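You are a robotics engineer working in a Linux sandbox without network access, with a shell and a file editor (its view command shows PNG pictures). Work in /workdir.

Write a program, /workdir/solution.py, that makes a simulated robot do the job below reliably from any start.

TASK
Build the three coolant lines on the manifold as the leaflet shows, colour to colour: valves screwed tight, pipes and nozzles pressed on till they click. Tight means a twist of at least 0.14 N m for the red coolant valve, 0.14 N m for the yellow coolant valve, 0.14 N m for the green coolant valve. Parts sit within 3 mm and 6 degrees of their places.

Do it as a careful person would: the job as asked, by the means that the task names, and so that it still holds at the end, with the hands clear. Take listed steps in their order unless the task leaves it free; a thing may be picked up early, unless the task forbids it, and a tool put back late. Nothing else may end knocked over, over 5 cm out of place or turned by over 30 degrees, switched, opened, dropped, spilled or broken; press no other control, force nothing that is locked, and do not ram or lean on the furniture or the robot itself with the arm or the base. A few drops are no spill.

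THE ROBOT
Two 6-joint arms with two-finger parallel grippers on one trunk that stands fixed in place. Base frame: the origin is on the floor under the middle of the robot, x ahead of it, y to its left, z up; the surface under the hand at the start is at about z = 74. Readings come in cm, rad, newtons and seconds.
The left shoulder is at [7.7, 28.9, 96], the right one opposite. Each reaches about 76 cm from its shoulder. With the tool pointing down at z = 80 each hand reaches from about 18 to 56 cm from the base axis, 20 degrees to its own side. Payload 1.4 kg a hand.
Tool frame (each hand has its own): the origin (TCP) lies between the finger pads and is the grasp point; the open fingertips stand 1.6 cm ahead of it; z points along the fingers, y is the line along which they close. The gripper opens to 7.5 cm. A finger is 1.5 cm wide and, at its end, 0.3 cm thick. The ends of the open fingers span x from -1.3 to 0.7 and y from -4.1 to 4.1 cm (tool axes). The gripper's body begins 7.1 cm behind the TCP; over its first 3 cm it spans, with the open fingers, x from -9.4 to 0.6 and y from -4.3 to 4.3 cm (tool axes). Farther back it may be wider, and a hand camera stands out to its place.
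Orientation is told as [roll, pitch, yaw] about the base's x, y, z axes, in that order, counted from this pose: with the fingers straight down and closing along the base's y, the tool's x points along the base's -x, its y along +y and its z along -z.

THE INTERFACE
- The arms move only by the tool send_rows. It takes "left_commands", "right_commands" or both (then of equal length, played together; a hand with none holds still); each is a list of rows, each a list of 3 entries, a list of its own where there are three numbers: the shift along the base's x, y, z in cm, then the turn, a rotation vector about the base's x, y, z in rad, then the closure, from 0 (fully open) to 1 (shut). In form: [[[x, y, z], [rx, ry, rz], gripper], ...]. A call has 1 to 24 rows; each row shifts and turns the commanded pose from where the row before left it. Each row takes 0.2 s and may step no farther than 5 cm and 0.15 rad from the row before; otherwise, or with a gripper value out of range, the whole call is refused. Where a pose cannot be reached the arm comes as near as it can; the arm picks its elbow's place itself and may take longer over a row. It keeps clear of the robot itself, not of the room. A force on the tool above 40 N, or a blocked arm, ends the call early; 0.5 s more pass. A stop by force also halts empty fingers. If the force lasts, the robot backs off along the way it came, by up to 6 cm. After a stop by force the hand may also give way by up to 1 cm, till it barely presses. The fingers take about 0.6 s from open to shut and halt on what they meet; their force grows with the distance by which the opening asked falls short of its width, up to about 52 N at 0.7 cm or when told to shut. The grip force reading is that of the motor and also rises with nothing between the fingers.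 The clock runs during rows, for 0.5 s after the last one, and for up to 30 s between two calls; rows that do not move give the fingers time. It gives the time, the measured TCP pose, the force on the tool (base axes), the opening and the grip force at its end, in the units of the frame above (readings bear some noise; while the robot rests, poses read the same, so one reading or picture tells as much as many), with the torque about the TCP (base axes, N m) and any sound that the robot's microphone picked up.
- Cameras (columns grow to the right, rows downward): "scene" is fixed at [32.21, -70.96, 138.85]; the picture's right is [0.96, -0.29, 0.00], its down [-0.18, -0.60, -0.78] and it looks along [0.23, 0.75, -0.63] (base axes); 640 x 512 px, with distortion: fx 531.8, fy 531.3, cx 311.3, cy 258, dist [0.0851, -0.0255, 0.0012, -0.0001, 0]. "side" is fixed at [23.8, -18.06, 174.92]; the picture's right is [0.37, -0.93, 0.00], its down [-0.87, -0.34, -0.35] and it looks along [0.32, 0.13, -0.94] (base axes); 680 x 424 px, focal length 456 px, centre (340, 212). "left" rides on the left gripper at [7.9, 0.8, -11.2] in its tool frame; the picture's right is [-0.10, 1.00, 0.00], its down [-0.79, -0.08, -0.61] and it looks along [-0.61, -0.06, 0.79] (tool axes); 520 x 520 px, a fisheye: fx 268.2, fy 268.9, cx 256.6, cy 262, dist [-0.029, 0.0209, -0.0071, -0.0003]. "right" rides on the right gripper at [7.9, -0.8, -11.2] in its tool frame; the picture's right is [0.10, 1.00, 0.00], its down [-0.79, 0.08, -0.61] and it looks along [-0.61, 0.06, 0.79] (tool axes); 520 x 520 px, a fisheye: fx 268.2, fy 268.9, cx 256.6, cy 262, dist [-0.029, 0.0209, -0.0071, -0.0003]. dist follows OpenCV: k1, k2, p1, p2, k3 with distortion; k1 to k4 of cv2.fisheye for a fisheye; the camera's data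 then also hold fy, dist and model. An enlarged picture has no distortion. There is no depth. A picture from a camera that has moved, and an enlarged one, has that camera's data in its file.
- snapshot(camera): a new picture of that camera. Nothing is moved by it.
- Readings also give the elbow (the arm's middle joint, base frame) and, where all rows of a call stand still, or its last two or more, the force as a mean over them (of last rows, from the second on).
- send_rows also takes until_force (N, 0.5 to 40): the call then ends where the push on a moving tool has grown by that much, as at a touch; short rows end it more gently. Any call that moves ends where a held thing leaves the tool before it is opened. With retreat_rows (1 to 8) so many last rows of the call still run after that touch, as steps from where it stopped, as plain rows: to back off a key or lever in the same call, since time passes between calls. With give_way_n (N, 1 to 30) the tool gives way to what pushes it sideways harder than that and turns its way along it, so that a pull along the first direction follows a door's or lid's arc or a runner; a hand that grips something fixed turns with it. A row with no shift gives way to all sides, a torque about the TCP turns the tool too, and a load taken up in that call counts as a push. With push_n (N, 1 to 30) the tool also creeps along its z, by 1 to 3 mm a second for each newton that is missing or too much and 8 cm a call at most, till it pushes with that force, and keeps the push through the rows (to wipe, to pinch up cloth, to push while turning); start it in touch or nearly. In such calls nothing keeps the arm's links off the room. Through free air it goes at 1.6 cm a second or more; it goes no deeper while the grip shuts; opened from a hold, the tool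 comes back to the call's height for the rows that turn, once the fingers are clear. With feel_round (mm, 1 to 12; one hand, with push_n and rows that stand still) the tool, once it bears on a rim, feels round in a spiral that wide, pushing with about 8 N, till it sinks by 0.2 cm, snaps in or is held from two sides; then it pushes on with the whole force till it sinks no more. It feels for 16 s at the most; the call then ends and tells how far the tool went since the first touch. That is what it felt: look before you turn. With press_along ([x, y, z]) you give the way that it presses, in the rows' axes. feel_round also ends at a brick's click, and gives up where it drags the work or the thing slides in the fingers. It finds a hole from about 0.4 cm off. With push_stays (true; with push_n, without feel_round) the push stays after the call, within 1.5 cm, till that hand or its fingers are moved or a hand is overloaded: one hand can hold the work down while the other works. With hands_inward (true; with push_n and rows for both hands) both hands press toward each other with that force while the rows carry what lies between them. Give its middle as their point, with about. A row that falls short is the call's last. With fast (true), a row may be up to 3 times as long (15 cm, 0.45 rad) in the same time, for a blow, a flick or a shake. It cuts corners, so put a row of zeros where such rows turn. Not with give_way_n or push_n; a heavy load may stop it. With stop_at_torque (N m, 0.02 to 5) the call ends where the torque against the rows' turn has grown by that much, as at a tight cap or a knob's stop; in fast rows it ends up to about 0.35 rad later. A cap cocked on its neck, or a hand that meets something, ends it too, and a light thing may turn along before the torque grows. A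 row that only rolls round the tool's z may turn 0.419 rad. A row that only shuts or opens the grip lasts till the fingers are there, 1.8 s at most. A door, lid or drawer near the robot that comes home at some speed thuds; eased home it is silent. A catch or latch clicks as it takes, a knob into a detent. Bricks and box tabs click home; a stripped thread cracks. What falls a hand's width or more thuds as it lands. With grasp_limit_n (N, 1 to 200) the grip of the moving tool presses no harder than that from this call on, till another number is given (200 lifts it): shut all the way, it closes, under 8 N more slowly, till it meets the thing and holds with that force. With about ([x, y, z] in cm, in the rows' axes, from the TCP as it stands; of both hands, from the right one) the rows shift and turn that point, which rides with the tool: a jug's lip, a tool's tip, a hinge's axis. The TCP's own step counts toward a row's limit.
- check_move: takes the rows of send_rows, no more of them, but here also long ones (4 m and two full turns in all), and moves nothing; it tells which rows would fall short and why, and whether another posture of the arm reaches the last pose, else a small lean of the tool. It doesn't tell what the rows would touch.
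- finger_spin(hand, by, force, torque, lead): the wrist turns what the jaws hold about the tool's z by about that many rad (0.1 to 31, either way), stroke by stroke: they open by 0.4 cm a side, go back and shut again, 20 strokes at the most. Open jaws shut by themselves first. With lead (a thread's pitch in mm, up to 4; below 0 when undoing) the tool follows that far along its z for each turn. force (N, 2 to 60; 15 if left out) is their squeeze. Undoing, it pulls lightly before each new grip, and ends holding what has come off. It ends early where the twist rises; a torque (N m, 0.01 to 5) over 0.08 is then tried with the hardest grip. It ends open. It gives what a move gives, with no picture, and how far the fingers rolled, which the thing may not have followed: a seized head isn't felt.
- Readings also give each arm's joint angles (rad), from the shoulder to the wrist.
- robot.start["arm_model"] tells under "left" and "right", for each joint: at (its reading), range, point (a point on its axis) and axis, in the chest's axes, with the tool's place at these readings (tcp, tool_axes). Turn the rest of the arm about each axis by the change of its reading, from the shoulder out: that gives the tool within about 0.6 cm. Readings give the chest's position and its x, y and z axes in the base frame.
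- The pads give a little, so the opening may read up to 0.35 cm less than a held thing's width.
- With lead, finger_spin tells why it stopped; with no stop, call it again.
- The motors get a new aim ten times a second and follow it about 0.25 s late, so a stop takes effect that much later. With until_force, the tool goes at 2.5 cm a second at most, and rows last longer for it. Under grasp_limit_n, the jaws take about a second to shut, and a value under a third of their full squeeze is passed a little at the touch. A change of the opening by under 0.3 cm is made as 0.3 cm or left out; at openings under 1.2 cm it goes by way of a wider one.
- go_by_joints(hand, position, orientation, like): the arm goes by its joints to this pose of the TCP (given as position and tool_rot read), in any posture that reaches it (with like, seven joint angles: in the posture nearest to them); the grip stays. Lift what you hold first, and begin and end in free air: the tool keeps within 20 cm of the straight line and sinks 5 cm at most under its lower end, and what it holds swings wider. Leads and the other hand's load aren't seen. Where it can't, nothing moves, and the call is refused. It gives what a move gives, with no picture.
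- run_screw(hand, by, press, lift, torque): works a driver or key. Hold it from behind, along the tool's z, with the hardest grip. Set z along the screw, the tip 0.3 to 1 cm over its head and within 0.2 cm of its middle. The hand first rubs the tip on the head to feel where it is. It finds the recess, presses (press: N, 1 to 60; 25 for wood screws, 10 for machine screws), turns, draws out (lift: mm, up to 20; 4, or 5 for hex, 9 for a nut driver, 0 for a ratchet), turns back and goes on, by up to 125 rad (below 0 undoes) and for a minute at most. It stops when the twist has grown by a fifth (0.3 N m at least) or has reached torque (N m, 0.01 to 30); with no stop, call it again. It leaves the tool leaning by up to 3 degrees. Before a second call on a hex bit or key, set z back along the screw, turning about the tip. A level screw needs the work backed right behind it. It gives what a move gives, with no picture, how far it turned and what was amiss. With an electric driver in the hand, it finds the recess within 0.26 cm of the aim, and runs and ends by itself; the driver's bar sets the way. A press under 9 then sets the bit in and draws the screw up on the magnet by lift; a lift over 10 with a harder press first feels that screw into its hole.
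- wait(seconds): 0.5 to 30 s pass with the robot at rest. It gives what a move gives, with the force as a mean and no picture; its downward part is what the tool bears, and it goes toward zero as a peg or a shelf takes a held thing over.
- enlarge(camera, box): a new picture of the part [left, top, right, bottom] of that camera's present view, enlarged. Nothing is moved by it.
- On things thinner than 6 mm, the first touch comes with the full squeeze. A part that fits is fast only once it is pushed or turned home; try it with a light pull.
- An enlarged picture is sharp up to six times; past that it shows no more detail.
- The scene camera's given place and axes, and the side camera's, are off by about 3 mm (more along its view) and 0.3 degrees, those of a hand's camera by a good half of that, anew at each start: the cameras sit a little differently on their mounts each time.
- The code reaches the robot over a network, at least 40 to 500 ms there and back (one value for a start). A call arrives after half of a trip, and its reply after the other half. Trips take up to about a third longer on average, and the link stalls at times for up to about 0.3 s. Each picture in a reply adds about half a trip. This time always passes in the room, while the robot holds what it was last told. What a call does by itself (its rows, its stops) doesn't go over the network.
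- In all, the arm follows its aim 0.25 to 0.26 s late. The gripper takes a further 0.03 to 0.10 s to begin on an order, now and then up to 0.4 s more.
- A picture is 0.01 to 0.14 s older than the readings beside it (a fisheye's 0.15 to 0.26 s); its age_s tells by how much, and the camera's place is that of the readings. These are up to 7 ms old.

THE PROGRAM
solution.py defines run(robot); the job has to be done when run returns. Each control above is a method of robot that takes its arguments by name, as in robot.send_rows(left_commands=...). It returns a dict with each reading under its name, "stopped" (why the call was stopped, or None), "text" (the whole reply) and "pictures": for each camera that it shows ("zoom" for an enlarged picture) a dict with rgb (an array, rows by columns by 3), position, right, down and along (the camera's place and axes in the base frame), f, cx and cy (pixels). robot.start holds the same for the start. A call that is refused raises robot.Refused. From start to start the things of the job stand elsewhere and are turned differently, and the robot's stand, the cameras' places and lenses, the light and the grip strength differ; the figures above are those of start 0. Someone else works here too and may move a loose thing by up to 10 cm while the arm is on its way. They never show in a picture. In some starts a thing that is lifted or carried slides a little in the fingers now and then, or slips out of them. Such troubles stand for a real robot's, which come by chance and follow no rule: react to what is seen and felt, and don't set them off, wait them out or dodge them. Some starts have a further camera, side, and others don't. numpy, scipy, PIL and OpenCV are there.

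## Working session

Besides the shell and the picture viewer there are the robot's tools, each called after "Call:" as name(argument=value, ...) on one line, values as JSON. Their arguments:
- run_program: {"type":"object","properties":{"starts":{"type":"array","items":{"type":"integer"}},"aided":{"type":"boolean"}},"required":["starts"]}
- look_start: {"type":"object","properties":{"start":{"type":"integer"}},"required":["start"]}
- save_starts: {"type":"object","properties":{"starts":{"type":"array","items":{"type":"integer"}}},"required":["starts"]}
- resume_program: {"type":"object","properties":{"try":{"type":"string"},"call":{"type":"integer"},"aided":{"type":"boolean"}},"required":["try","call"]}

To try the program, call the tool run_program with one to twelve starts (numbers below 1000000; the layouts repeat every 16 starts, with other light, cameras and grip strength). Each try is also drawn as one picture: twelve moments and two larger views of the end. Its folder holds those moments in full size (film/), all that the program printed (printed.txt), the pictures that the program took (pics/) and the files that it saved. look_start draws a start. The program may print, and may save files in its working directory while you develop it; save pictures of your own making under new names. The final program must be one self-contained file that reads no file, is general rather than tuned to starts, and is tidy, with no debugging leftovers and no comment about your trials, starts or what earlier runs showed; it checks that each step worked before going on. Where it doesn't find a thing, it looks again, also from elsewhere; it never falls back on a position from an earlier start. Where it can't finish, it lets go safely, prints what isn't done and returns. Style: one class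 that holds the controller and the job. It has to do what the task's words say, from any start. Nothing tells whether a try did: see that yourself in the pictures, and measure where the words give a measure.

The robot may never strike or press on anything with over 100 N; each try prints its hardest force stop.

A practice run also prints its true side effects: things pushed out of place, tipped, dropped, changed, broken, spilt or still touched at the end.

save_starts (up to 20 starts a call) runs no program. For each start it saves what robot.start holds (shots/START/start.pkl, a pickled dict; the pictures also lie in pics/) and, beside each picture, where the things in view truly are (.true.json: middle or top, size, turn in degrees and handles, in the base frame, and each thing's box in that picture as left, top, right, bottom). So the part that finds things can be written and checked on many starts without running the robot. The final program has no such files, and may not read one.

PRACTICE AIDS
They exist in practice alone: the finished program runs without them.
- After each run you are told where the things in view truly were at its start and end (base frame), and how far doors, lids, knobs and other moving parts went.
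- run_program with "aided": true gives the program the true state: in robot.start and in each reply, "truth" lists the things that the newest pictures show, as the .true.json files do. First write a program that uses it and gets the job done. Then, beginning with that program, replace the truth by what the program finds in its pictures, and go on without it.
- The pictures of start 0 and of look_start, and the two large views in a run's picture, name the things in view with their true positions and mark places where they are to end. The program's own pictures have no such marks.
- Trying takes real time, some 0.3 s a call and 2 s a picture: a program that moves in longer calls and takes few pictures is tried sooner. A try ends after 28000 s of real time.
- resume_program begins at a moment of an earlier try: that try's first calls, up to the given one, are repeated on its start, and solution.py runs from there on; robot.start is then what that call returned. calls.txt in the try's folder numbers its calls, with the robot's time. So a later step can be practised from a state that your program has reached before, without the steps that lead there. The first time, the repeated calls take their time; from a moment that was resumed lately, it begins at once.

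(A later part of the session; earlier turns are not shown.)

```bash
cd /workdir/dev; cat src/a_geo.py src/b_models.py src/d_arm.py
```

```text
"""Builds the three coolant lines on the manifold: valves first, then pipes, then nozzles.

Lengths are in cm. Poses are 4x4 matrices in the bench frame: its origin lies on the table under
the middle port, x points to the leaflet, y to the red port and z up. A part's own z runs from its
foot (thread or socket) to its top. A twist is a shift followed by a rotation vector.
"""
from contextlib import contextmanager, suppress
from functools import partial
from itertools import product
from types import SimpleNamespace as Record

import cv2
import numpy as np
from scipy.linalg import block_diag
from scipy.ndimage import distance_transform_edt, gaussian_filter1d
from scipy.spatial.distance import cdist
from scipy.spatial.transform import Rotation

X, Y, Z = np.eye(3)
DEG = np.pi / 180


# ---------------------------------------------------------------- poses

def turn(vector):
    vector = np.array(vector, float)
    return Rotation.from_rotvec(vector.reshape(-1, 3)).as_matrix().reshape(vector.shape + (3,))


def spin(axis, angle):
    return turn(np.multiply.outer(angle, axis))


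def pose(rotation=np.eye(3), place=(0, 0, 0)):
    rotation, place = np.asarray(rotation), np.asarray(place)
    result = np.zeros(np.broadcast_shapes(rotation.shape[:-2], place.shape[:-1]) + (4, 4))
    result[..., :3, :3], result[..., :3, 3], result[..., 3, 3] = rotation, place, 1
    return result


def inverse(frame):
    return np.linalg.inv(frame)


def carry(frame, points):
    """Points given in a frame (or in each of a stack of frames), in the frame's parent."""
    points = np.asarray(points, float)
    shift = frame[..., :3, 3] if points.ndim == 1 else frame[..., None, :3, 3]
    return points @ np.swapaxes(frame[..., :3, :3], -1, -2) + shift


def moved(frame, twist, pivot=None):
    """The frame turned about the pivot (its own origin if none is given) and shifted."""
    rotation, place = turn(twist[..., 3:]), frame[..., :3, 3]
    if pivot is not None:
        place = pivot + (rotation @ (place - pivot)[..., None])[..., 0]
    return pose(rotation @ frame[..., :3, :3], place + twist[..., :3])


def shifted(frame, shift):
    return pose(frame[..., :3, :3], frame[..., :3, 3] + shift)


def twist_between(start, end):
    rotation = Rotation.from_matrix(end[:3, :3] @ start[:3, :3].T)
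    return np.r_[end[:3, 3] - start[:3, 3], rotation.as_rotvec()]


def length(vectors):
    return np.linalg.norm(vectors, axis=-1)


def unit(vectors):
    return vectors / (length(vectors)[..., None] + 1e-12)


def angle_between(a, b):
    return np.arctan2(length(np.cross(a, b)), np.sum(a * b, -1))


def aligning(a, b):
    """The least rotation that takes direction a to direction b."""
    return turn(unit(np.cross(a, b)) * angle_between(a, b)[..., None])


def wrapped(angle):
    return (angle + np.pi) % (2 * np.pi) - np.pi


def circle(radius, height=0.0, count=32):
    angles = np.arange(count) * 2 * np.pi / count + np.pi / 2
    return np.c_[radius * np.cos(angles), radius * np.sin(angles), np.full(count, height)]


def corners(low, high):
    return np.array(list(product(*zip(low, high))), float)


def box_distance(points, low, high):
    beyond = np.maximum(np.subtract(low, points), points - high)
    return length(np.maximum(beyond, 0)) + np.minimum(beyond.max(-1), 0)


def among(thing, things):
    return int(any(thing is other for other in things))


def longest_run(flags):
    """The indices of the longest unbroken run of true flags round a circle."""
    twice = np.tile(flags, 2)
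    runs = np.split(np.arange(len(twice)), np.flatnonzero(np.diff(twice)) + 1)
    return max((run for run in runs if twice[run[0]]), key=len, default=np.zeros(0, int))[:len(flags)] % len(flags)


def ensure(condition, trouble):
    if not condition:
        raise RuntimeError(trouble)


# ---------------------------------------------------------------- the things, as measured

TABLE_HEIGHT = 74.0
TABLE = ((-36, -61, -5), (42.5, 61, 0))
PORT_HEIGHT = 4.2
PORTS = {'red': np.array([0, 7.5, PORT_HEIGHT]), 'yellow': np.array([0, 0, PORT_HEIGHT]),
         'green': np.array([0, -7.5, PORT_HEIGHT])}
BAR = ((-2, -11.25, 0), (2, 11.25, PORT_HEIGHT))
PLATE = ((-3.75, -13, 0), (3.75, 13, 0.7))
BARB = ((2, -4.5, 1.4), (5.2, -2.3, 3.5))
VALVE_RACK = ((-0.85, 16.55, 0), (5.85, 36.45, 1.7))
PIPE_RACK = ((-0.85, -36.45, 0), (5.85, -16.55, 0.7))
RACK_HOLES = [np.array([2.5, y, 1.7]) for y in (19.9, 26.5, 33.1)]
RACK_PEGS = [np.array([2.5, y, 0.7]) for y in (-19.9, -26.5, -33.1)]
FIXTURES = [BAR, PLATE, BARB, VALVE_RACK, PIPE_RACK]
LEAFLET = np.array([[0, -21, 0], [0, 21, 0], [13.5, 21, 26.5], [13.5, -21, 26.5]])
LEAFLET_DEPTH = 19.3
KINDS = ('valve', 'pipe', 'nozzle')
THREAD_LENGTH = 1.1
THREAD_LEFT = 0.4
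SOCKET_DEPTH = 1.3
BALL_CENTRE = 0.65
TWIST = 0.26
PUSHES = (18, 23, 28)
SWEEP_OPENING = 5.8
MAP_STEP = 0.04
LEVER = ((-0.2, 1.52, 2.0), (0.2, 2.05, 3.95))


def part_shape(pieces, extras=(), height=1.2, slope=0.0):
    """A part made of convex turned pieces, each a paint and a list of (height, radius). It lies
    with its middle at this height and its axis at this slope. Its map gives the distance from it
    by height and radius."""
    solids = [(paint, np.vstack([circle(r, z) for z, r in outline])) for paint, outline in pieces]
    profile = np.array([point for _, outline in pieces for point in outline])
    z, r = np.mgrid[-4:profile[-1, 0] + 4:MAP_STEP, 0:6:MAP_STEP]
    inside = np.zeros(z.shape, bool)
    for _, outline in pieces:
        inside |= r <= np.interp(z, *np.transpose(outline), left=-1, right=-1)
    distances = (distance_transform_edt(~inside) - distance_transform_edt(inside)) * MAP_STEP
    heights = np.linspace(0.4, profile[-1, 0] - 0.4, int(profile[-1, 0] / 0.7))
    radii = np.interp(heights, z[:, 0], (inside * r).max(1))
    return Record(solids=solids + list(extras), length=profile[-1, 0], height=height, slope=slope,
                  map=distances, heights=heights, radii=radii)


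def ball(top):
    return [(top - drop, np.sqrt(0.82 ** 2 - (drop - 0.65) ** 2))
            for drop in (1.3, 1.1, 0.85, 0.65, 0.45, 0.2, 0)]


def valve_shape():
    pieces = [('own', [(0, 0.55), (0.1, 0.62), (1.1, 0.62)]),
              ('own', [(1.1, 1.18), (4.1, 1.18), (4.25, 1.06)]), ('own', ball(5.6))]
    hexagon = np.vstack([circle(1.385, z, 6) for z in (1.1, 1.8)])
    stem = circle(0.45, 0, 12)[:, [0, 2, 1]] + [0, 0, 2.95]
    return part_shape(pieces, [('own', hexagon), ('black', corners(*LEVER)),
                               ('black', np.vstack([stem + Y, stem + 1.5 * Y]))])


def pipe_shape(beads):
    pieces = [('own', [(0, 1.2), (1.4, 1.2)]), ('grey', [(1.4, 1.2), (2.35, 0.72)])]
    for z in 2.0 * np.arange(1, beads + 1):
        pieces.append(('grey', [(z + 0.35, 1.19), (z + 1.35, 1.19), (z + 2.35, 0.68)]))
    z = 2.0 * beads + 2
    return part_shape(pieces + [('grey', [(z + 0.35, 1.19), (z + 1.35, 1.19)]), ('grey', ball(z + 2.7))])


def nozzle_shape(waist, tip, height, slope):
    return part_shape([('own', [(0, 1.2), (1.43, 1.2), waist]), ('own', [waist] + tip)], (), height, slope)


# In the order of mounting: the lowest first, so that none stands in the hand's way to the next.
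SHAPES = {
    ('red', 'valve'): valve_shape(),
    ('green', 'valve'): valve_shape(),
    ('yellow', 'valve'): valve_shape(),
    ('red', 'pipe'): pipe_shape(2),
    ('green', 'pipe'): pipe_shape(3),
    ('yellow', 'pipe'): pipe_shape(4),
    ('red', 'nozzle'): nozzle_shape((2.7, 0.55), [(5.0, 0.28)], 0.9, -14 * DEG),
    ('green', 'nozzle'): nozzle_shape((2.1, 0.86), [(3.45, 1.5), (3.8, 1.5)], 1.4, 5 * DEG),
    ('yellow', 'nozzle'): nozzle_shape((2.25, 0.9), [(3.4, 0.75)], 1.1, -12 * DEG),
}


def fixture_edges():
    """Points on the edges of the manifold and the racks, with what lies on their inner side."""
    edges = []

    def add(points, inward, face, tone, rim=False):
        for point, way in zip(points, np.broadcast_to(inward, points.shape)):
            edges.append((point, way, face, tone, rim))

    def rectangle(middle, u, v, tone, step, rim):
        for along, out in ((u, v), (u, -v), (v, u), (v, -u)):
            spots = np.linspace(-0.85, 0.85, max(2, round(2 * length(along) / step)))
            add(middle + out + np.outer(spots, along), -unit(out), unit(np.cross(u, v)), tone, rim)

    for colour, port in PORTS.items():
        add(port + circle(1.28, 0, 24), circle(1, 0, 24), Z, colour)
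        add(port + circle(1.78, 0, 24), -circle(1, 0, 24), Z, colour)
        rectangle(np.array([-2, port[1], 3.17]), 0.5 * Z, 1.4 * Y, colour, 0.5, False)
    for (low, high), tone in ((PLATE, 'blue'), (BAR, 'blue'), (VALVE_RACK, 'white'), (PIPE_RACK, 'white')):
        half = np.subtract(high, low) / 2
        rectangle(np.array(high) - half * [1, 1, 0], half[0] * X, half[1] * Y, tone, 1.2, True)
    for hole in RACK_HOLES:
        add(hole + circle(0.72, 0, 12), -circle(1, 0, 12), Z, 'grey')
    points, inward, faces, tones, rims = map(np.array, zip(*edges))
    return Record(points=points, inward=inward, faces=faces, tones=tones, rims=rims, holder=None)


FIXED = fixture_edges()



# ---------------------------------------------------------------- the arms
# Joint angles are counted alike for both arms: azimuth, shoulder, elbow, wrist pitch, wrist yaw
# and roll. With no roll, the hand's camera is on the side that faces the shoulder.

LINKS = (2.0, 26.4, 25.26, 7.4)
STRAIGHT_ELBOW = 0.24
TOOL = np.array([4.4, 0, 16.64])
LOWEST = np.array([-2.5, -1.53, 0.42, -1.53, -1.45, -2.05])
HIGHEST = np.array([2.5, 2.05, 3.05, 1.53, 1.45, 2.05])
DEAD_BAND = np.array([0.26, 0.9, 0.55, 0.52, 0.48, 0.4]) * DEG
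STIFFNESS = np.array([80, 80, 80, 10, 10, 10]) * 100.0
ROW_GRAIN = np.repeat([0.01, 0.01 * DEG], 3)
PLAY = np.array([0.16, 0.05, 0.05, 0.06, 0.1, 0.08]) * DEG
REACHES = np.array([20, 20, 15, 8, 8, 5])
FULL_OPENING = 7.5
FULL_GRIP, LIGHT_GRIP = 200, 12
ROBOT_BOXES = [((-40, -44.5, 72), (17, 44.5, 90)), ((-40, -14, 72), (12, 14, 160))]
LOCAL_ERROR = spread_of(0.06, 0.15 * DEG)


def chain(root, joints):
    """Points on the six joints' axes, those axes, and the tool's pose."""
    azimuth, shoulder, elbow, pitch, yaw, roll = np.moveaxis(joints, -1, 0)
    base = root[:3, :3] @ spin(Z, azimuth)
    upper, fore, wrist = (base @ spin(Y, angle) for angle in (
        shoulder, shoulder + elbow - STRAIGHT_ELBOW, shoulder + elbow + pitch))
    tool = wrist @ spin(X, yaw) @ spin(Z, roll)
    ways = np.stack([base[..., 0], base[..., 0], upper[..., 2], fore[..., 2], wrist[..., 2], wrist[..., 2]], -2)
    points = root[:3, 3] + np.cumsum(ways * np.r_[0, LINKS, 0][:, None], -2)
    axes = np.stack([base[..., 2], base[..., 1], base[..., 1], base[..., 1], wrist[..., 0], tool[..., 2]], -2)
    return Record(points=points, axes=axes, tool=pose(tool, points[..., 5, :] + tool @ TOOL))


def solve_joints(root, tool):
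    """The joint angles for a pose. Beyond reach, the elbow's angle runs on past straight."""
    local = inverse(root) @ tool
    wrist = carry(local, -TOOL)
    azimuth = np.arctan2(wrist[..., 1], wrist[..., 0])
    rest = spin(Z, -azimuth) @ local[..., :3, :3]
    pitch = wrapped(np.arctan2(rest[..., 0, 2], rest[..., 2, 2]) - 2.4) + 2.4
    out = length(wrist[..., :2]) - LINKS[0] - LINKS[3] * np.sin(pitch)
    up = wrist[..., 2] - LINKS[3] * np.cos(pitch)
    cosine = (out ** 2 + up ** 2 - LINKS[1] ** 2 - LINKS[2] ** 2) / (2 * LINKS[1] * LINKS[2])
    bend = np.arccos(np.clip(cosine, -1, 1)) - np.maximum(cosine - 1, 0)
    shoulder = np.arctan2(out, up) - np.arctan2(LINKS[2] * np.sin(bend), LINKS[1] + LINKS[2] * np.cos(bend))
    elbow = bend + STRAIGHT_ELBOW
    return np.stack([azimuth, shoulder, elbow, pitch - shoulder - elbow, -np.arcsin(np.clip(rest[..., 1, 2], -1, 1)),
                     np.arctan2(rest[..., 1, 0], rest[..., 1, 1])], -1)


def leeway(joints):
    """How far the joints are from their nearest limit; below zero they are beyond it."""
    return np.minimum(joints - LOWEST, HIGHEST - joints).min(-1)


def jacobian(links):
    shifts = np.cross(links.axes, links.tool[..., None, :3, 3] - links.points)
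    return np.swapaxes(np.concatenate([shifts, links.axes], -1), -1, -2)


def lead_for(links, force, point):
    """How far the soft joints' commands have to be ahead of them to exert this force at the point."""
    return np.sum(np.cross(point[..., None, :] - links.points, force) * links.axes, -1) / STIFFNESS


def error_modes(links):
    """The twists of the hand from each cause of error, at its usual size: offsets of the joints,
    their sag under the hand's weight, and misplaced mounts at the base and at the tool."""
    joints, rotation = jacobian(links), links.tool[..., :3, :3]
    weight = carry(links.tool, [-4.4, 0, -12])[..., None, :] - links.points
    load = np.sum(np.cross(weight, -Z) * links.axes, -1)[..., None, :] / 30
    lever = np.swapaxes(np.cross(np.eye(3), links.tool[..., None, :3, 3] - links.points[..., :1, :]), -1, -2)
    none, same = np.zeros_like(rotation), np.zeros_like(rotation) + np.eye(3)
    base = np.block([[0.5 * same, 0.4 * DEG * lever], [none, 0.4 * DEG * same]])
    tool = np.block([[0.2 * rotation, none], [none, 0.3 * DEG * rotation]])
    sag = (joints * load)[..., 1:5] * np.array([0.7, 0.7, 2.5, 2.5]) * DEG
    return np.concatenate([joints * np.array([0.7, 1, 1, 2, 2, 2]) * DEG, sag, base, tool], -1)


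def nearness(joints, others):
    return np.exp(-np.sum((joints[..., None, :] - others) ** 2, -1) / 0.4)


def new_errors():
    return Record(joints=np.zeros((0, 6)), modes=np.zeros((0, 22)), twists=np.zeros(0), noises=[],
                  inverse=np.zeros((0, 0)), weights=np.zeros(0))


def learn_error(errors, joints, links, twist, noise):
    """Adds a sighting to the Gaussian process that tells how the hand lies off its readings."""
    errors.joints, errors.modes = np.vstack([errors.joints, joints]), np.vstack([errors.modes, error_modes(links)])
    errors.twists, errors.noises = np.r_[errors.twists, twist], errors.noises + [noise]
    local = np.kron(nearness(errors.joints, errors.joints), LOCAL_ERROR)
    errors.inverse = np.linalg.inv(errors.modes @ errors.modes.T + local + block_diag(*errors.noises))
    errors.weights = errors.inverse @ errors.twists


def hand_error(errors, joints, links):
    return (error_modes(links) @ (errors.modes.T @ errors.weights)
            + nearness(joints, errors.joints) @ errors.weights.reshape(-1, 6) @ LOCAL_ERROR)


def hand_spread(errors, joints, links):
    modes = error_modes(links)
    shared = modes @ errors.modes.T + np.kron(nearness(joints, errors.joints), LOCAL_ERROR)
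    return modes @ modes.T + LOCAL_ERROR - shared @ errors.inverse @ shared.T


def hand_at(arm, joints):
    """Where the hand truly is at these joint angles."""
    links = chain(arm.root, joints)
    return moved(links.tool, hand_error(arm.errors, joints, links))


def joints_for(arm, hand):
    """The joint angles that truly bring the hand to this pose."""
    joints = solve_joints(arm.root, hand)
    for _ in range(3):
        joints = solve_joints(arm.root, moved(hand, -hand_error(arm.errors, joints, chain(arm.root, joints))))
    return joints


def finger_balls():
    """Balls (x, y, z, radius) that fill the finger on the tool's +y side when it is shut."""
    balls = []
    for z in (1.45, 1.0, 0.5, 0, -0.7, -1.5, -2.4, -3.4, -4.4, -5.4, -6.3):
        radius = np.interp(z, (-6.2, -1.5, 1.45), (1.15, 0.45, 0.15))
        back = np.interp(z, (-6, -5.3, -4, -2, 0, 1.6), (-9.4, -8, -5.2, -3.2, -1.3, -0.2))
        count = 1 + int(np.ceil((0.7 - back - 2 * radius) / max(0.6, 1.8 * radius)))
        balls += [(x, radius, z, radius) for x in np.linspace(back + radius, 0.7 - radius, count)]
    return np.array(balls)


FINGER = finger_balls()
FINGERTIP = np.array([0.25, 0, 1.45])
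PALM = np.array([(x, y, -8.3, 1.5) for x in (-8.2, -5.7, -3.1, -0.6) for y in (-3.2, -1.1, 1.1, 3.2)]
                + [(-4.4, 0, z, 3.5) for z in (-11.5, -14, -16.6, -19)]
                + [(x, 0, -12.5, 1.1) for x in (0, 1.7, 3.4, 5.1, 6.8)]
                + [(8.7, y, -12.2, 2.1) for y in (-0.6, 0.6)])
PALM_FACE = np.array(list(product(np.linspace(-9.4, 0.7, 5), np.linspace(-4.5, 4.5, 9), (-6.9, -9, -12))))
HAND_HULL = np.array([(-1, 0, -2, 5), (-4.4, 0, -8, 7), (-4.4, 0, -15, 5), (6, 0, -12.3, 5)])


def hand_balls(opening):
    finger = FINGER + np.multiply.outer(opening, [0, 0.5, 0, 0])[..., None, :]
    return np.concatenate([finger, finger * [1, -1, 1, 1], np.broadcast_to(PALM, finger.shape[:-2] + PALM.shape)], -2)


def part_balls(part):
    balls = np.c_[np.outer(part.shape.heights, Z), part.shape.radii]
    lever = [(0, 1.7, z, 0.35) for z in (2.3, 3.0, 3.7)]
    return np.vstack([balls, lever]) if part.kind == 'valve' else balls


def carry_balls(frame, balls):
    points = carry(frame, balls[..., :3])
    return np.concatenate([points, np.broadcast_to(balls[..., 3:], points.shape[:-1] + (1,))], -1)


def part_balls_at(part):
    return carry_balls(part.frame, part_balls(part))


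def link_balls(links):
    shoulder, elbow, wrist, swivel = (links.points[..., i, None, :] for i in (1, 2, 3, 4))
    points = np.concatenate([shoulder + (elbow - shoulder) * np.linspace(0.4, 1, 4)[:, None],
                             elbow + (wrist - elbow) * np.linspace(0.2, 1, 5)[:, None],
                             swivel - links.axes[..., 4, None, :] * np.array([[2], [5]])], -2)
    radii = np.r_[[4.5] * 3, 5.5, [4.5] * 4, 5, 4.2, 4.2]
    return np.concatenate([points, np.broadcast_to(radii[:, None], points.shape[:-1] + (1,))], -1)


def part_distance(part, points):
    local = carry(inverse(part.frame), points)
    cells = np.stack([length(local[..., :2]), local[..., 2] + 4], -1) / MAP_STEP
    distance = sample(part.shape.map, cells)
    if part.kind == 'valve':
        distance = np.minimum(distance, box_distance(local, *LEVER))
        distance = np.minimum(distance, np.maximum(length(local[..., :2]) - 1.36, np.abs(local[..., 2] - 1.45) - 0.35))
    return distance


def leaflet_distance(frame, points):
    x, y, z = np.moveaxis(carry(inverse(frame), points), -1, 0)
    face = unit(LEAFLET[3] - LEAFLET[0])
    return np.max([z * face[0] - x * face[2], np.abs(y) - LEAFLET[1, 1], z - LEAFLET[2, 2],
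                   x - LEAFLET_DEPTH], axis=0) - 0.5


def gap_to(balls, distance, low, high):
    """For each set of balls, its least gap to a thing that lies within the box, up to 3 cm."""
    near = np.ones(balls.shape[:-1], bool)
    for axis, (least, most) in enumerate(zip(low, high)):
        near &= np.abs(balls[..., axis] - (least + most) / 2) < balls[..., 3] + 3 + (most - least) / 2
    gaps = np.full(near.shape, 3.0)
    if near.any():
        gaps[near] = np.minimum(distance(balls[near][:, :3]) - balls[near][:, 3], 3)
    return gaps.min(-1)


def gap_to_part(balls, part):
    ends = carry(part.frame, [Z * 0, Z * part.shape.length])
    return gap_to(balls, partial(part_distance, part), ends.min(0) - 1.5, ends.max(0) + 1.5)


def gap_to_box(balls, low, high):
    return gap_to(balls, partial(box_distance, low=low, high=high), low, high)


def hidden_by(balls, eye, points):
    """Whether the balls lie in the way from the eye to each point."""
    ways, centres = unit(points - eye), balls[:, :3] - eye
    return (length(centres) ** 2 - (ways @ centres.T) ** 2 < balls[:, 3] ** 2).any(1)


def mask_balls(view, balls):
    """Marks as hidden what lies behind the balls."""
    ways = balls[:, :3] - view.frame[:3, 3]
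    across = unit(np.cross(ways, view.frame[:3, 1]))
    rims = np.stack([across, np.cross(unit(ways), across), unit(ways)], 1)
    ahead = (unit(ways) @ view.frame[:3, 2] > 0.4) & (length(ways) > 1.5 * balls[:, 3])
    for ball, rim in zip(balls[ahead], rims[ahead]):
        fill(view.hidden, project(view, ball[:3] + circle(ball[3] + 0.25, 0, 12) @ rim))
```

```bash
cd /workdir/dev; cat src/e_grips.py; sed -n 1,300p src/f_job.py
```

```text
# ---------------------------------------------------------------- grips
# A grip is the tool's pose in the part's frame. Across the part it has a station (the height on
# the part), a slant (from the foot's direction to the fingers') and a depth (of the part's axis
# ahead of the TCP).

MOUNTING_GRIPS = {
    'valve': ((3.1, 3.5), (60, 52, 68, 75, 45)),
    'pipe': ((4.85, 2.85, 6.85), (70, 62, 78, 55, 86)),
    'nozzle': ((0.9,), (80, 72, 88, 64, 96)),
}
SLIDES = np.array([pose(spin(Y, angle * DEG), [x, 0, z]) for angle, x, z in
                   product(range(-45, 46, 15), np.arange(-1.5, 1.6, 0.5), np.arange(-1, 1.6, 0.5))])


def grip_across(station, slant, depth, roll):
    rotation = spin(Z, roll) @ spin(Y, np.pi - slant)
    return pose(rotation, np.multiply.outer(station, Z) - rotation[..., 2] * np.asarray(depth)[..., None])


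def leaning(arm, part, aside, lean, roll):
    """Attitudes of a hand that leans toward the part from the arm's shoulder, or from beside it."""
    bearing = np.arctan2(*(middle(part) - arm.root[:3, 3])[1::-1])
    return spin(Z, bearing + aside) @ spin(Y, np.pi - lean) @ spin(Z, roll)


def rolls_for(part, tilts):
    """Directions round the part to come from, with a cost: from above if it lies, any if it stands."""
    down = -part.frame[2, :3]
    if abs(down[2]) > 0.8:
        rolls = np.arange(0, 360, 15) * DEG
        costs = np.zeros(len(rolls))
    else:
        tilts = np.array(tilts) * DEG
        rolls, costs = np.arctan2(down[1], down[0]) + tilts, 3 * np.abs(tilts)
    if part.kind == 'valve':
        costs = costs + 3 * np.minimum(np.abs(np.sin(rolls)), 0.2 + 0.5 * np.abs(np.cos(rolls)))
    return list(zip(rolls, costs))


def width_in(part, grips, margin):
    """The part's reach to either side of the jaws' middle, where fingers that are larger by the
    margin pass it."""
    x, y, z, radius = np.moveaxis(carry_balls(inverse(grips), part_balls(part)), -1, 0)
    reach = margin + 0.5 * radius
    passed = (x < 0.75 + reach) & (x > np.minimum(z, 1.6) * 0.9 - 1.8 - reach) & (z < 1.6 + reach)
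    return np.array([np.max((y + radius) * passed, -1), np.max((radius - y) * passed, -1)])


def centred_grips(part, grips, costs):
    """These grips, each centred on the part's width. They cost more where that width is in doubt."""
    least, (ahead, behind), most = (width_in(part, grips, margin) for margin in (-0.25, 0, 0.25))
    doubts = (most - least).sum(0)
    return Record(poses=shifted(grips, grips[:, :3, 1] * (ahead - behind)[:, None] / 2), widths=ahead + behind,
                  doubts=doubts, costs=costs + doubts)


def grips_from(part, choices):
    """Grips for rows of (station, slant, depth, roll, cost)."""
    station, slant, depth, roll, costs = np.transpose(choices)
    return centred_grips(part, grip_across(station, slant, depth, roll), costs)


def mounting_grips(part, mount_costs):
    """Grips that the part can be mounted with, given the cost of that by station and slant. The
    fingers should not catch a nozzle's flare, which would tip it in the push."""
    grips = grips_from(part, [(station, slant * DEG, depth, roll, cost + extra + 0.8 * depth)
                              for (station, slant), cost in mount_costs.items()
                              for roll, extra in rolls_for(part, (0, -12, 12, -24, 24))
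                              for depth in (0.2, 0.45, 0.7, 0.95)])
    grips.costs += (part.kind == 'nozzle') * (grips.widths > 2.5)
    return grips


def moving_grips(part):
    """Any grips that the part can be moved with: across it or, if it is short, end to end."""
    top, half = part.shape.length, part.shape.length / 2
    stations = {'valve': (0.55, 1.5, 3.0, 3.6, top - 0.65), 'nozzle': (0.4, 0.8, half + 0.5, top - 0.5),
                'pipe': (0.7, 2.85, 4.85, top - 1.85, top - 0.65)}[part.kind]
    grips = grips_from(part, [(station, slant * DEG, depth, roll, extra + depth + abs(slant - 90) / 60
                               + 0.2 * abs(station - half))
                              for station in stations for slant in range(30, 151, 10) for depth in (0.3, 0.7, 1.05)
                              for roll, extra in rolls_for(part, (0, -12, 12, -24, 24, -36, 36))])
    both = [grips, Record(**{**vars(grips), 'poses': grips.poses @ pose(spin(Z, np.pi))})]
    if top < 6:
        rotations = np.array([spin(Z, roll) @ spin(Y, np.pi / 2) @ spin(Z, side * np.pi / 2)
                              for roll, _ in rolls_for(part, range(-60, 61, 10)) for side in (-1, 1)])
        both += [Record(poses=pose(rotations, half * Z - depth * rotations[..., 2]),
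                        widths=np.full(len(rotations), top), doubts=np.zeros(len(rotations)),
                        costs=np.full(len(rotations), 2.5 + depth))
                 for depth in (0.3, 0.7, 1.05)]
    return Record(**{key: np.concatenate([vars(each)[key] for each in both]) for key in vars(grips)})


def dragging_grips(part, arm, random):
    """Pinches at any angle to the part, with the jaws level or aslant: good enough to drag it by."""
    aside, lean, roll, station, depth, rise = random.uniform(
        [-0.9, 0, -0.85, 0.6, 0.4, -0.1], [0.9, 1.15, 0.85, part.shape.length - 0.6, 1.15, 0.4], (80000, 6)).T
    rotations = leaning(arm, part, aside, lean, roll / np.maximum(lean, 0.25))
    points = carry(part.frame, np.outer(station, Z)) + np.outer(rise, Z)
    hands = pose(rotations, points - depth[:, None] * rotations[..., 2])
    skews = np.abs(rotations[..., 1] @ part.frame[:3, 2])
    costs = depth + 3 * rise + 2 * np.abs(roll) + 2 * skews + 0.4 * np.abs(station - part.shape.length / 2)
    kept = np.flatnonzero(leeway(solve_joints(arm.root, hands)) > 0)[:8000]
    return centred_grips(part, inverse(part.frame) @ hands[kept], costs[kept])


# ---------------------------------------------------------------- the job

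class CoolantLines:
    """Finds the things, steers both arms and builds the three lines."""

    def __init__(self, robot):
        self.robot = robot
        self.random = np.random.default_rng(1)
        self.bench = np.eye(4)
        self.leaflet = None
        self.lenses = {name: make_view(picture, given_pose(picture), name)
                       for name, picture in robot.start['pictures'].items()}
        self.parts = [Record(colour=colour, kind=kind, shape=shape, frame=None, holder=None, handy=False,
                             in_port=False, mounted=False, tried_by=None, moves=0, misses=0, score=0)
                      for (colour, kind), shape in SHAPES.items()]
        self.foreseen = []
        self.clicked = self.moving = False
        self.arms = {name: self.new_arm(name) for name in ('right', 'left')}
        self.fixed_cameras = [name for name in ('side', 'scene') if name in self.lenses]
        self.read(robot.start)

    def new_arm(self, name):
        start = self.robot.start
        base = pose(place=np.array(start['arm_model'][name]['point'][0]) * [1, 1, 0] + start['chest position'] * Z)
        tool = self.tool_reading(start, name)
        return Record(name=name, base=base, root=base, command=tool, adrift=False, closure=0.0, held=None,
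                      errors=new_errors(), mount=inverse(tool) @ self.lenses[name].frame, rest=None)

    # ------------------------------------------------------------ readings and moves

    @staticmethod
    def tool_reading(reply, name):
        rotation = Rotation.from_euler('xyz', reply[name + '_tool_rot']).as_matrix() @ np.diag([-1, 1, -1])
        return pose(rotation, reply[name + '_position'])

    def read(self, reply):
        for name, arm in self.arms.items():
            arm.aim, arm.motors = solve_joints(arm.base, np.array([arm.command, self.tool_reading(reply, name)]))
            arm.joints = arm.motors - PLAY * np.clip((arm.aim - arm.motors) / DEAD_BAND, -1, 1)
            arm.hand = hand_at(arm, arm.joints)
            arm.opening = reply[name + '_grip_width']
            force = reply.get(name + '_mean force', reply[name + '_contact_force'])
            arm.load = (np.array([force, reply[name + '_ft_torque']]) @ self.bench[:3, :3]).ravel()
            if arm.held:
                arm.held.frame = arm.hand @ arm.grip
        self.clicked |= 'heard: snap' in reply.get('text', '')

    def send(self, arm, waypoints, **options):
        """Commands the arm through these joint angles. Tells whether the rows ran to their end."""
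        aims, self.moving = self.rows_through(arm, waypoints), True
        for first in range(0, len(aims), 24):
            command, rows = arm.command, []
            for aim in aims[first:first + 24]:
                step = twist_between(command, chain(arm.base, aim).tool)
                step /= max(1, length(step[:3]) / 4.9, length(step[3:]) / 0.148)
                step = np.round(step / ROW_GRAIN) * ROW_GRAIN
                command = moved(command, step)
                rows.append([step[:3].tolist(), step[3:].tolist(), arm.closure])
            reply = self.robot.send_rows(**{arm.name + '_commands': rows}, **options)
            arm.command = command
            for each in self.arms.values():
                if reply['stopped'] or each is arm and 'out of reach' in reply['text']:
                    each.command, each.adrift = self.tool_reading(reply, each.name), True
            self.read(reply)
            if arm.held and (arm.opening < 0.3 or 'left the tool' in str(reply['stopped'])):
                arm.held.frame = arm.held.holder = arm.held = None
                ensure(False, 'it slipped out of the fingers')
            if reply['stopped']:
                return False
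        return True

    def anchor(self, arm):
        """Sets the commanded pose to a known one. It is lost when a call of either arm is cut short."""
        reply = self.robot.wait(seconds=0.5)
        command = self.tool_reading(reply, arm.name)
        place, attitude, joints = (reply[f'{arm.name}_{key}'] for key in ('position', 'tool_rot', 'joint angles'))
        with suppress(self.robot.Refused):
            reply = self.robot.go_by_joints(hand=arm.name, position=place, orientation=attitude, like=joints)
            arm.command, arm.adrift = command, False
        self.read(reply)

    @staticmethod
    def rows_through(arm, waypoints):
        """Joint angles from the present aim through the waypoints, in steps that a row may take."""
        aims, last = [], arm.aim
        for waypoint in waypoints:
            tools = chain(arm.base, np.linspace(last, waypoint, 41)).tool
            shifts = length(np.diff(tools[:, :3, 3], axis=0))
            turns = length(np.diff(tools[:, :3, :3], axis=0).reshape(-1, 9)) / np.sqrt(2)
            run = np.r_[0, np.cumsum(np.maximum(shifts / 4.5, turns / 0.135) + 1e-6)]
            shares = np.interp(np.linspace(0, run[-1], 1 + int(np.ceil(run[-1]))), run, np.linspace(0, 1, 41))
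            aims += list(last + np.outer(shares[1:], waypoint - last))
            last = waypoint
        return np.array(aims)

    def travel(self, arm, goal):
        """Takes the arm round the things to these joint angles. Tells whether it got there."""
        for _ in range(2):
            self.anchor(arm)
            route = self.route(arm, goal)
            if route is None:
                return False
            if self.send(arm, [*np.repeat(route, 2, 0), goal, goal]):
                return True
        return False

    def follow(self, arm, hands, force=np.zeros(3), free=False, **options):
        """Leads the hand through these poses, each joint's command being ahead by its friction and
        by what this force takes. A hand that is in free air is anchored first if need be."""
        if free and arm.adrift:
            self.anchor(arm)
        path = np.vstack([arm.joints, joints_for(arm, np.array(hands))])
        lead, aims = np.clip(arm.aim - arm.joints, -2.5 * DEAD_BAND, 2.5 * DEAD_BAND), []
        for k in range(1, len(path)):
            way = path[min(k + 2, len(path) - 1)] - path[k - 1]
            turning = (np.abs(way) > 0.05 * DEG) & (way * lead < 0.5 * DEAD_BAND * np.abs(way))
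            lead = np.where(turning, np.sign(way) * (0.8 * DEAD_BAND + PLAY), lead)
            aims.append(path[k] + lead)
        links = chain(arm.root, path[1:])
        aims = aims + lead_for(links, force, links.tool[:, :3, 3])
        return self.send(arm, np.clip(aims, LOWEST - [0, 0, 0.1, 0, 0, 0], HIGHEST), **options)

    def glide(self, arm, goal, step=1.5, **options):
        """Moves the hand straight to this pose, by this many cm a row."""
        twist = twist_between(arm.hand, goal)
        count = int(np.ceil(max(length(twist[:3]), 12 * length(twist[3:]), 1e-3) / step))
        return self.follow(arm, moved(arm.hand, np.outer(np.arange(1, count + 1) / count, twist)), **options)

    def settle(self, arm, goal, tolerance):
        """Brings the hand to this pose through free air."""
        for tries in range(8):
            self.glide(arm, goal, free=True)
            miss = twist_between(arm.hand, goal)
            if max(length(miss[:3]), 10 * length(miss[3:])) < (tolerance if tries < 4 else 0.2 * tries - 0.4):
                return
        ensure(False, 'the hand does not get to it')

    def set_jaws(self, arm, opening, force=FULL_GRIP):
        arm.closure = float(np.clip(1 - opening / FULL_OPENING, 0, 1))
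        self.send(arm, [arm.aim], grasp_limit_n=force)

    # ------------------------------------------------------------ free room

    def known_parts(self, *skipped):
        return [part for part in self.parts if part.frame is not None and not among(part, skipped)]

    @staticmethod
    def arm_balls(arm, joints, opening=None, hands=None):
        hands = hand_at(arm, joints) if hands is None else hands
        balls = [link_balls(chain(arm.root, joints)),
                 carry_balls(hands, hand_balls(arm.opening if opening is None else opening))]
        return np.concatenate(balls, -2)

    def room(self, arm, balls, *skipped, floor=True, now=False):
        """For each set of balls, the gap to the nearest thing, up to 3 cm. The other arm counts as
        parked, unless this is asked for travelling now; the robot's body then needs less margin."""
        gaps = [np.min(balls[..., 2] - balls[..., 3], -1) + 0.3] * floor + [gap_to_box(balls, *box) for box in FIXTURES]
        gaps += [gap_to_part(balls, part) for part in self.known_parts(arm.held, *skipped) + self.foreseen]
        if self.leaflet is not None:
            box = carry(self.leaflet, corners(LEAFLET[0], [LEAFLET_DEPTH, *LEAFLET[2, 1:]]))
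            gaps.append(gap_to(balls, partial(leaflet_distance, self.leaflet), box.min(0), box.max(0)))
        outer = carry_balls(self.bench, balls[..., 4 * floor:, :])
        gaps += [gap_to_box(outer, *box) + 1.4 * now for box in ROBOT_BOXES]
        for other in self.arms.values():
            if other is not arm:
                links = chain(other.root, other.joints if now or other.rest is None else other.rest)
                hull = np.vstack([link_balls(links), carry_balls(links.tool, HAND_HULL)])
                gaps.append(gap_to(balls, lambda points: np.min(cdist(points, hull[:, :3]) - hull[:, 3], 1),
                                   hull[:, :3].min(0) - 7, hull[:, :3].max(0) + 7))
        return np.min(gaps, axis=0)

    def arm_room(self, arm, joints):
        """The gap round the arm and what it holds at each of these joint angles."""
        hands = hand_at(arm, joints)
        balls = self.arm_balls(arm, joints, hands=hands)
        if arm.held:
            balls = np.concatenate([balls, carry_balls(hands @ arm.grip, part_balls(arm.held))], -2)
        return self.room(arm, balls, now=True)

    def route(self, arm, goal):
        """Waypoints to the goal that keep clear of everything, or None. Branches grow from both
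        ends, upward, backward and toward the shoulder, till two of them can be joined."""
        ends = np.array([arm.joints, goal])
        places, tight = chain(arm.root, ends).tool[:, :3, 3], self.arm_room(arm, ends) - 0.25

        def clear(start, end, margin):
            path = np.linspace(start, end, 2 + int(length((end - start) * REACHES)))
            away = length(chain(arm.root, path).tool[:, None, :3, 3] - places)
            needed = np.minimum(np.min(tight + 0.1 * margin * away, 1), margin)
            return (self.arm_room(arm, path) >= needed).all()

        trees = [[ends[:1]], [ends[1:]]]
        for count in range(500):
            own, others = trees[count % 2], trees[1 - count % 2]
            branch, margin = own[self.random.integers(len(own))], np.interp(count, (200, 400), (2.0, 1.2))
            if count:
                hand, spread = chain(arm.root, branch[-1]).tool, self.random.uniform(0, min(0.2 + count / 50, 1))
                ways = np.array([Z, -hand[:3, 2], unit((arm.root - hand)[:3, 3] * [1, 1, 0])])
                via = solve_joints(arm.root, shifted(hand, 16 * spread * self.random.uniform(0, 1, 3) ** 2 @ ways))
                via = np.clip(via + self.random.normal(0, 0.25 * spread ** 2, 6), LOWEST + 0.1, HIGHEST - 0.1)
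                if not clear(branch[-1], via, margin):
                    continue
                branch = np.vstack([branch, via])
                own.append(branch)
            for other in sorted(others, key=lambda other: length((other[-1] - branch[-1]) * REACHES))[:2]:
                if clear(branch[-1], other[-1], margin):
                    points = list(np.vstack([branch, other[::-1]] if count % 2 == 0 else [other, branch[::-1]]))
                    for k in range(len(points) - 2, 0, -1):
                        if clear(points[k - 1], points[k + 1], margin):
                            del points[k]
                    return points[1:]
        return None

    # ------------------------------------------------------------ looking

    def lens(self, camera):
        """The camera's lens at its present pose."""
        lens = self.lenses[camera]
        if camera in self.arms:
            lens.frame = self.arms[camera].hand @ self.arms[camera].mount
        return lens

    def picture(self, camera, point=None, radius=7.0):
        """A new view, enlarged round the point if one is given; None if that is out of sight."""
        if self.moving:
            self.read(self.robot.wait(seconds=0.5))
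        self.moving, lens = False, self.lens(camera)
        if point is None:
            picture = self.robot.snapshot(camera=camera)['pictures'][camera]
        else:
            centre, size = project(lens, point), np.array(lens.hidden.shape[::-1])
            if not in_sight(lens, centre):
                return None
            half = np.clip(radius * pixels_per_cm(lens, point), size.min() / 12, size.min() / 3) * size / size.min()
            centre = np.clip(centre, half, size - half)
            box = np.rint(np.r_[centre - half, centre + half]).astype(int).tolist()
            picture = self.robot.enlarge(camera=camera, box=box)['pictures']['zoom']
        view = make_view(picture, lens.frame, camera)
        view.leaflet = self.leaflet
        self.mask_robot(view)
        return view

    def mask_robot(self, view):
        if view.camera not in self.arms:
            fill_ahead(view, view.hidden, carry(inverse(self.bench), corners((0, -42, 74), (16, 42, 89))))
        for arm in self.arms.values():
            balls = self.arm_balls(arm, arm.joints, hands=arm.hand)
            if view.camera == arm.name:
                balls = balls[-len(hand_balls(0)):-len(PALM)]
                fill_ahead(view, view.hidden, carry(arm.hand, PALM_FACE))
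            mask_balls(view, balls)

    def printed_areas(self, view):
        """Where the view shows the parts' colours on other things: rings, labels, barb and leaflet."""
        layer = np.zeros_like(view.hidden)
        patches = [corners(*BARB)]
        for colour, port in PORTS.items():
            patches += [port + circle(1.85), corners((-2, port[1] - 1.5, 2.6), (-2, port[1] + 1.5, 3.75))]
        if self.leaflet is not None:
            face = [np.linspace(a + 0.05 * (b - a), b, 12) for a, b in zip(np.linspace(*LEAFLET[:2], 12),
                                                                           np.linspace(*LEAFLET[:1:-1], 12))]
            patches.append(carry(self.leaflet, np.vstack(face)))
        for points in patches:
            fill_ahead(view, layer, points)
        return grown(layer, 1)

    def measure(self, arm, views, bodies=(), freedoms=(), reach=0.5):
        """Fits the fixtures and these parts to the views and learns from it where the hand is."""
        links, pivot = chain(arm.root, arm.joints), arm.hand[:3, 3]
        spread = hand_spread(arm.errors, arm.joints, links) * 2 + spread_of(0.06, 0.15 * DEG)
        hand, own = Record(frame=arm.hand), [view for view in views if view.camera == arm.name]
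        whole = freedom([hand] + own + [arm.held] * bool(arm.held), spread, pivot)
        slack = [freedom([view], spread_of(0.07, 0.04 * DEG), view.frame[:3, 3])
                 for view in views if view.camera != arm.name]
        doubt = np.sqrt(np.trace(spread[3:, 3:]))
        for rough in (doubt > 1.2 * DEG, True):
            if rough:
                twist = np.r_[0, 0, 0, rough_turn(own[0], self.known_parts(), np.clip(3 * doubt, 0.06, 0.16))]
                for thing in whole.things:
                    thing.frame = moved(thing.frame, twist, own[0].frame[:3, 3])
            adjust(views, [FIXED, *bodies], [whole, *freedoms, *slack], self.known_parts(), 1.0 if rough else reach)
            if rough or own[0].share > 0.35 or FIXED.share > 0.6:
                break
        sure = own[0].share > 0.35 and (FIXED.found > 25 and FIXED.share > 0.4
                                        or any(body.share > 0.55 and not body.holder for body in bodies))
        if sure:
            information = np.linalg.inv(whole.left) - np.linalg.inv(spread)
            noise = np.linalg.inv(information + np.linalg.inv(spread_of(10, 1)))
            seen = noise @ np.linalg.solve(whole.left, twist_between(arm.hand, hand.frame))
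            learn_error(arm.errors, arm.joints, links, twist_between(links.tool, arm.hand) + seen,
                        noise + spread_of(0.03, 0.05 * DEG))
        if arm.held:
            arm.grip = inverse(hand.frame) @ arm.held.frame
        arm.hand = hand_at(arm, arm.joints)
        if arm.held:
            arm.held.frame = arm.hand @ arm.grip
        return sure, hand.frame
```

```bash
cd /workdir/dev; sed -n 301,520p src/f_job.py
```

```text
    def find_bench(self):
        """Finds the manifold and fits the fixed cameras to it. Tells whether it was found."""
        views = [self.picture(camera) for camera in self.fixed_cameras]
        score, bench = max((find_ports(view, (45, 0), 55, TABLE_HEIGHT + PORT_HEIGHT, np.arange(-80, 81, 2) * DEG)
                            for view in views), key=lambda result: result[0])
        if score < 0.1:
            return False
        self.place_robot(inverse(bench))
        for view in views:
            view.frame = self.lenses[view.camera].frame = inverse(bench) @ view.frame
        return True

    def fit_fixed_cameras(self):
        """Fits the fixed cameras, and the arms' bases along with them, to the fixtures."""
        views = [self.picture(camera) for camera in self.fixed_cameras]
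        robot = Record(frame=inverse(self.bench))
        whole = freedom([robot] + views, spread_of([1, 1, 0.05], [1e-4, 1e-4, 2 * DEG]), np.zeros(3))
        mounts = [freedom([view], spread_of(0.4, 0.35 * DEG), view.frame[:3, 3]) for view in views]
        for view, mount in zip(views, mounts):
            mount.twist[3:] = rough_turn(view, [], 2.5 * DEG)
            view.frame = moved(view.frame, mount.twist)
        adjust(views, [FIXED], [whole] + mounts, [], 0.7)
        for view, mount in zip(views[:], mounts):
            self.lenses[view.camera].frame = view.frame
            close = self.close_views([view.camera], 2 * Z, 14)
            for things in (views, whole.things, mount.things):
                things += close
        adjust(views, [FIXED], [whole] + mounts, [], 0.3)
        for view in views:
            self.lenses[view.camera].frame = view.frame
        self.place_robot(robot.frame)
        self.leaflet = find_leaflet(views[:len(mounts)])[1]

    def place_robot(self, frame):
        self.bench = inverse(frame)
        for arm in self.arms.values():
            arm.root = frame @ arm.base
            arm.hand = hand_at(arm, arm.joints)

    def park(self, arm):
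        """Takes the arm to where it hides least of the table and is out of the other's way."""
        if arm.rest is None:
            outward = np.sign(arm.base[1, 3]) * np.arange(-30, 111, 10) * DEG
            choices = np.array([[azimuth, 0.05, 1.75, 1.25, 0, 0] for azimuth in outward])
            balls = self.arm_balls(arm, choices)
            table = np.array(list(product(range(-24, 22, 4), range(-44, 45, 4), [1])))
            costs = 3 * np.abs(outward) + 2 * np.maximum(45 - length(hand_at(arm, choices)[:, :2, 3]), 0)
            for camera in self.fixed_cameras:
                costs += [hidden_by(each, self.lenses[camera].frame[:3, 3], table).sum() for each in balls]
            arm.rest = choices[np.argmin(costs + 1000 * (self.room(arm, balls) < 2))]
        for _ in range(3):
            if np.abs(arm.joints - arm.rest).max() < 0.1 or self.travel(arm, arm.rest):
                return
            self.glide(arm, shifted(arm.hand, 4 * Z))

    def take_turn(self, arm):
        """Gets the other arm out of this one's way."""
        ensure(not arm.held, 'the hand is not free')
        for other in self.arms.values():
            if other is not arm:
                self.park(other)

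    def look_from(self, arm, point, distance=28.0, novelty=0.0):
        """Takes the hand's camera to a steep view of the point; with novelty, to a posture unlike
        those that it has been seen in. Tells whether it got there."""
        bearing = np.arctan2(*carry(inverse(arm.root), point)[1::-1])
        joints = self.random.uniform([bearing - 0.6, -0.3, 0.7, -0.6, -0.7, -1.6],
                                     [bearing + 0.6, 1.3, 2.3, 1.4, 0.7, 1.6], (6000, 6))
        hands = chain(arm.root, joints).tool
        eyes = hands @ arm.mount
        ways = point - eyes[:, :3, 3]
        costs = (4 * angle_between(ways, eyes[:, :3, 2] - 0.15 * eyes[:, :3, 1]) + 2 * angle_between(ways, -Z)
                 + np.abs(length(ways) - distance) / 8 + 0.3 * length(joints - arm.joints)
                 + 9 * (hands[:, 2, 3] < 12))
        if novelty and len(arm.errors.joints):
            costs -= novelty * np.min(length((joints[:, None] - arm.errors.joints) * [2, 2, 2, 1.5, 1.5, 0.7]), 1)
        best = joints[np.argsort(costs)[:60]]
        return any(self.travel(arm, goal) for goal in best[self.arm_room(arm, best) > 2.5][:3])

    def calibrate(self, arm):
        """Looks at the manifold from several postures to learn where the hand truly is."""
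        self.take_turn(arm)
        for _ in range(8):
            if len(arm.errors.joints) >= 3:
                return True
            if self.look_from(arm, self.random.uniform(-4, 4) * Y, 28, 1.5):
                self.measure(arm, [self.picture(arm.name)])
        return False

    def weigh_for(self, view, colour, others, border=0.1):
        """Weighs the view for this colour, leaving out prints and what the other parts account for."""
        unknown = self.printed_areas(view)
        for part in others:
            if part.colour == colour or part.frame[2, 2] > 0.8:
                unknown |= silhouette(view, part, border)
        weigh(view, colour, unknown)

    def loose_parts(self, colour):
        return [part for part in self.parts
                if part.colour == colour and not (part.mounted or part.holder or part.in_port)]

    def recognise(self, views, point, wanted):
        """Names and places the loose parts that the views show near the point: the wanted ones,
        which are of one colour, and those of that colour that were last seen there."""
        colour = wanted[0].colour
        loose = [part for part in self.loose_parts(colour) if among(part, wanted) or
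                 part.frame is not None and length(middle(part) - point) < 7]
        others, trials, tried = self.known_parts(*loose), [], []
        while loose:
            for view in views:
                self.weigh_for(view, colour, others)
            for view in views:
                for pixel in stains(view, 0.5):
                    spot = at_height(view, pixel, 1.5)
                    fresh = all(length(spot - other) > 0.3 for seen, other in tried if seen is view)
                    if fresh and length(spot - point) < 6:
                        tried.append((view, spot))
                        trials += [(part, fitted(views, part, frame, others))
                                   for part in loose for frame in likely_poses(view, part, pixel)]
            part, best = max(trials, key=lambda trial: trial[1].score, default=(None, None))
            if not trials or best.score < 0.55:
                break
            part.frame, part.score = best.frame, best.score
            others, loose = others + [best], [other for other in loose if other is not part]
            trials = [trial for trial in trials
                      if trial[0] is not part and gap_to_part(part_balls_at(trial[1]), best) > -0.5]

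    def close_views(self, cameras, point, radius):
        return list(filter(None, [self.picture(camera, point, radius) for camera in cameras]))

    def missing(self, view, part):
        """Whether the part's place is unknown or the view shows that it is no longer there."""
        if part.frame is None:
            return True
        self.weigh_for(view, part.colour, self.known_parts(part))
        return likeness(view, part)[0] < -0.15 and in_sight(view, project(view, middle(part)))

    def search(self, camera):
        """Seeks the missing parts: enlarges each patch of their colours in the camera's view that
        no known part accounts for."""
        view = self.picture(camera)
        if camera in self.arms:
            self.measure(self.arms[camera], [view])
        cameras = [camera] + [other for other in self.fixed_cameras if other != camera]
        self.search_upright(cameras, [(part, peg) for part in self.parts if part.kind == 'pipe' for peg in RACK_PEGS])
        self.search_upright(cameras, [(part, self.seat(part) + 0.3 * Z) for part in self.parts if self.due(part)])
        for colour in PORTS:
            visited = []
            for _ in range(6):
                wanted = [part for part in self.loose_parts(colour) if self.missing(view, part)]
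                self.weigh_for(view, colour, self.known_parts(), 0.5)
                points = [at_height(view, pixel, 1.5) for pixel in stains(view, 0.4)]
                points = [point for point in points if all(length(point - other) > 3 for other in visited)]
                if not wanted or not points:
                    break
                visited.append(points[0])
                self.recognise(self.close_views(cameras, points[0], 10), points[0], wanted)

    def search_upright(self, cameras, choices):
        """Tries pairs of a part and a spot that it may stand on, and places the unknown parts that
        do, the likeliest first."""
        choices = [(part, spot) for part, spot in choices if part.frame is None]
        views = choices and self.close_views(cameras, np.mean([spot for _, spot in choices], 0) + 4 * Z, 13)
        while views and choices:
            others, trials = self.known_parts(), []
            for part, spot in choices:
                for view in views:
                    self.weigh_for(view, part.colour, others)
                trials.append(fitted(views, part, pose(place=spot), others))
            best = int(np.argmax([trial.score for trial in trials]))
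            if trials[best].score < 0.55:
                return
            part, taken = choices[best]
            part.frame, part.score = trials[best].frame, trials[best].score
            part.in_port = part.kind == 'valve'
            choices = [(other, spot) for other, spot in choices if other is not part and length(spot - taken) > 1]

    def search_table(self):
        for camera in self.fixed_cameras:
            self.search(camera)

    def survey(self, wanted):
        """Seeks the wanted parts, by the fixed cameras and then by the hands'. Tells whether all
        are found."""
        for arm in self.arms.values():
            self.park(arm)
        self.search_table()
        for x, y in ((6, 12), (6, -12), (8, 34), (8, -34), (-16, 22), (-16, -22), (-12, 45), (-12, -45), (-18, 0)):
            if all(part.frame is not None for part in wanted):
                return True
            point = np.array([x, y, 0.0])
            arm = min(self.arms.values(), key=lambda arm: length(arm.root[:3, 3] - point))
            self.take_turn(arm)
            if self.look_from(arm, point, 34):
                self.search(arm.name)
        return all(part.frame is not None for part in wanted)

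    def prepare(self):
        """Finds the manifold, with the arms swung aside if need be, then the hands and the parts."""
        for swings in range(4):
            if self.find_bench():
                break
            ensure(swings < 3, 'the manifold was not found')
            for arm in self.arms.values():
                self.send(arm, [arm.aim + np.sign(arm.base[1, 3]) * 0.75 * np.eye(6)[0]])
        for arm in self.arms.values():
            self.park(arm)
        self.fit_fixed_cameras()
        self.search_table()
        for arm in self.arms.values():
            ensure(self.calibrate(arm), f'the {arm.name} camera does not find the manifold')
        self.survey(self.parts)
```

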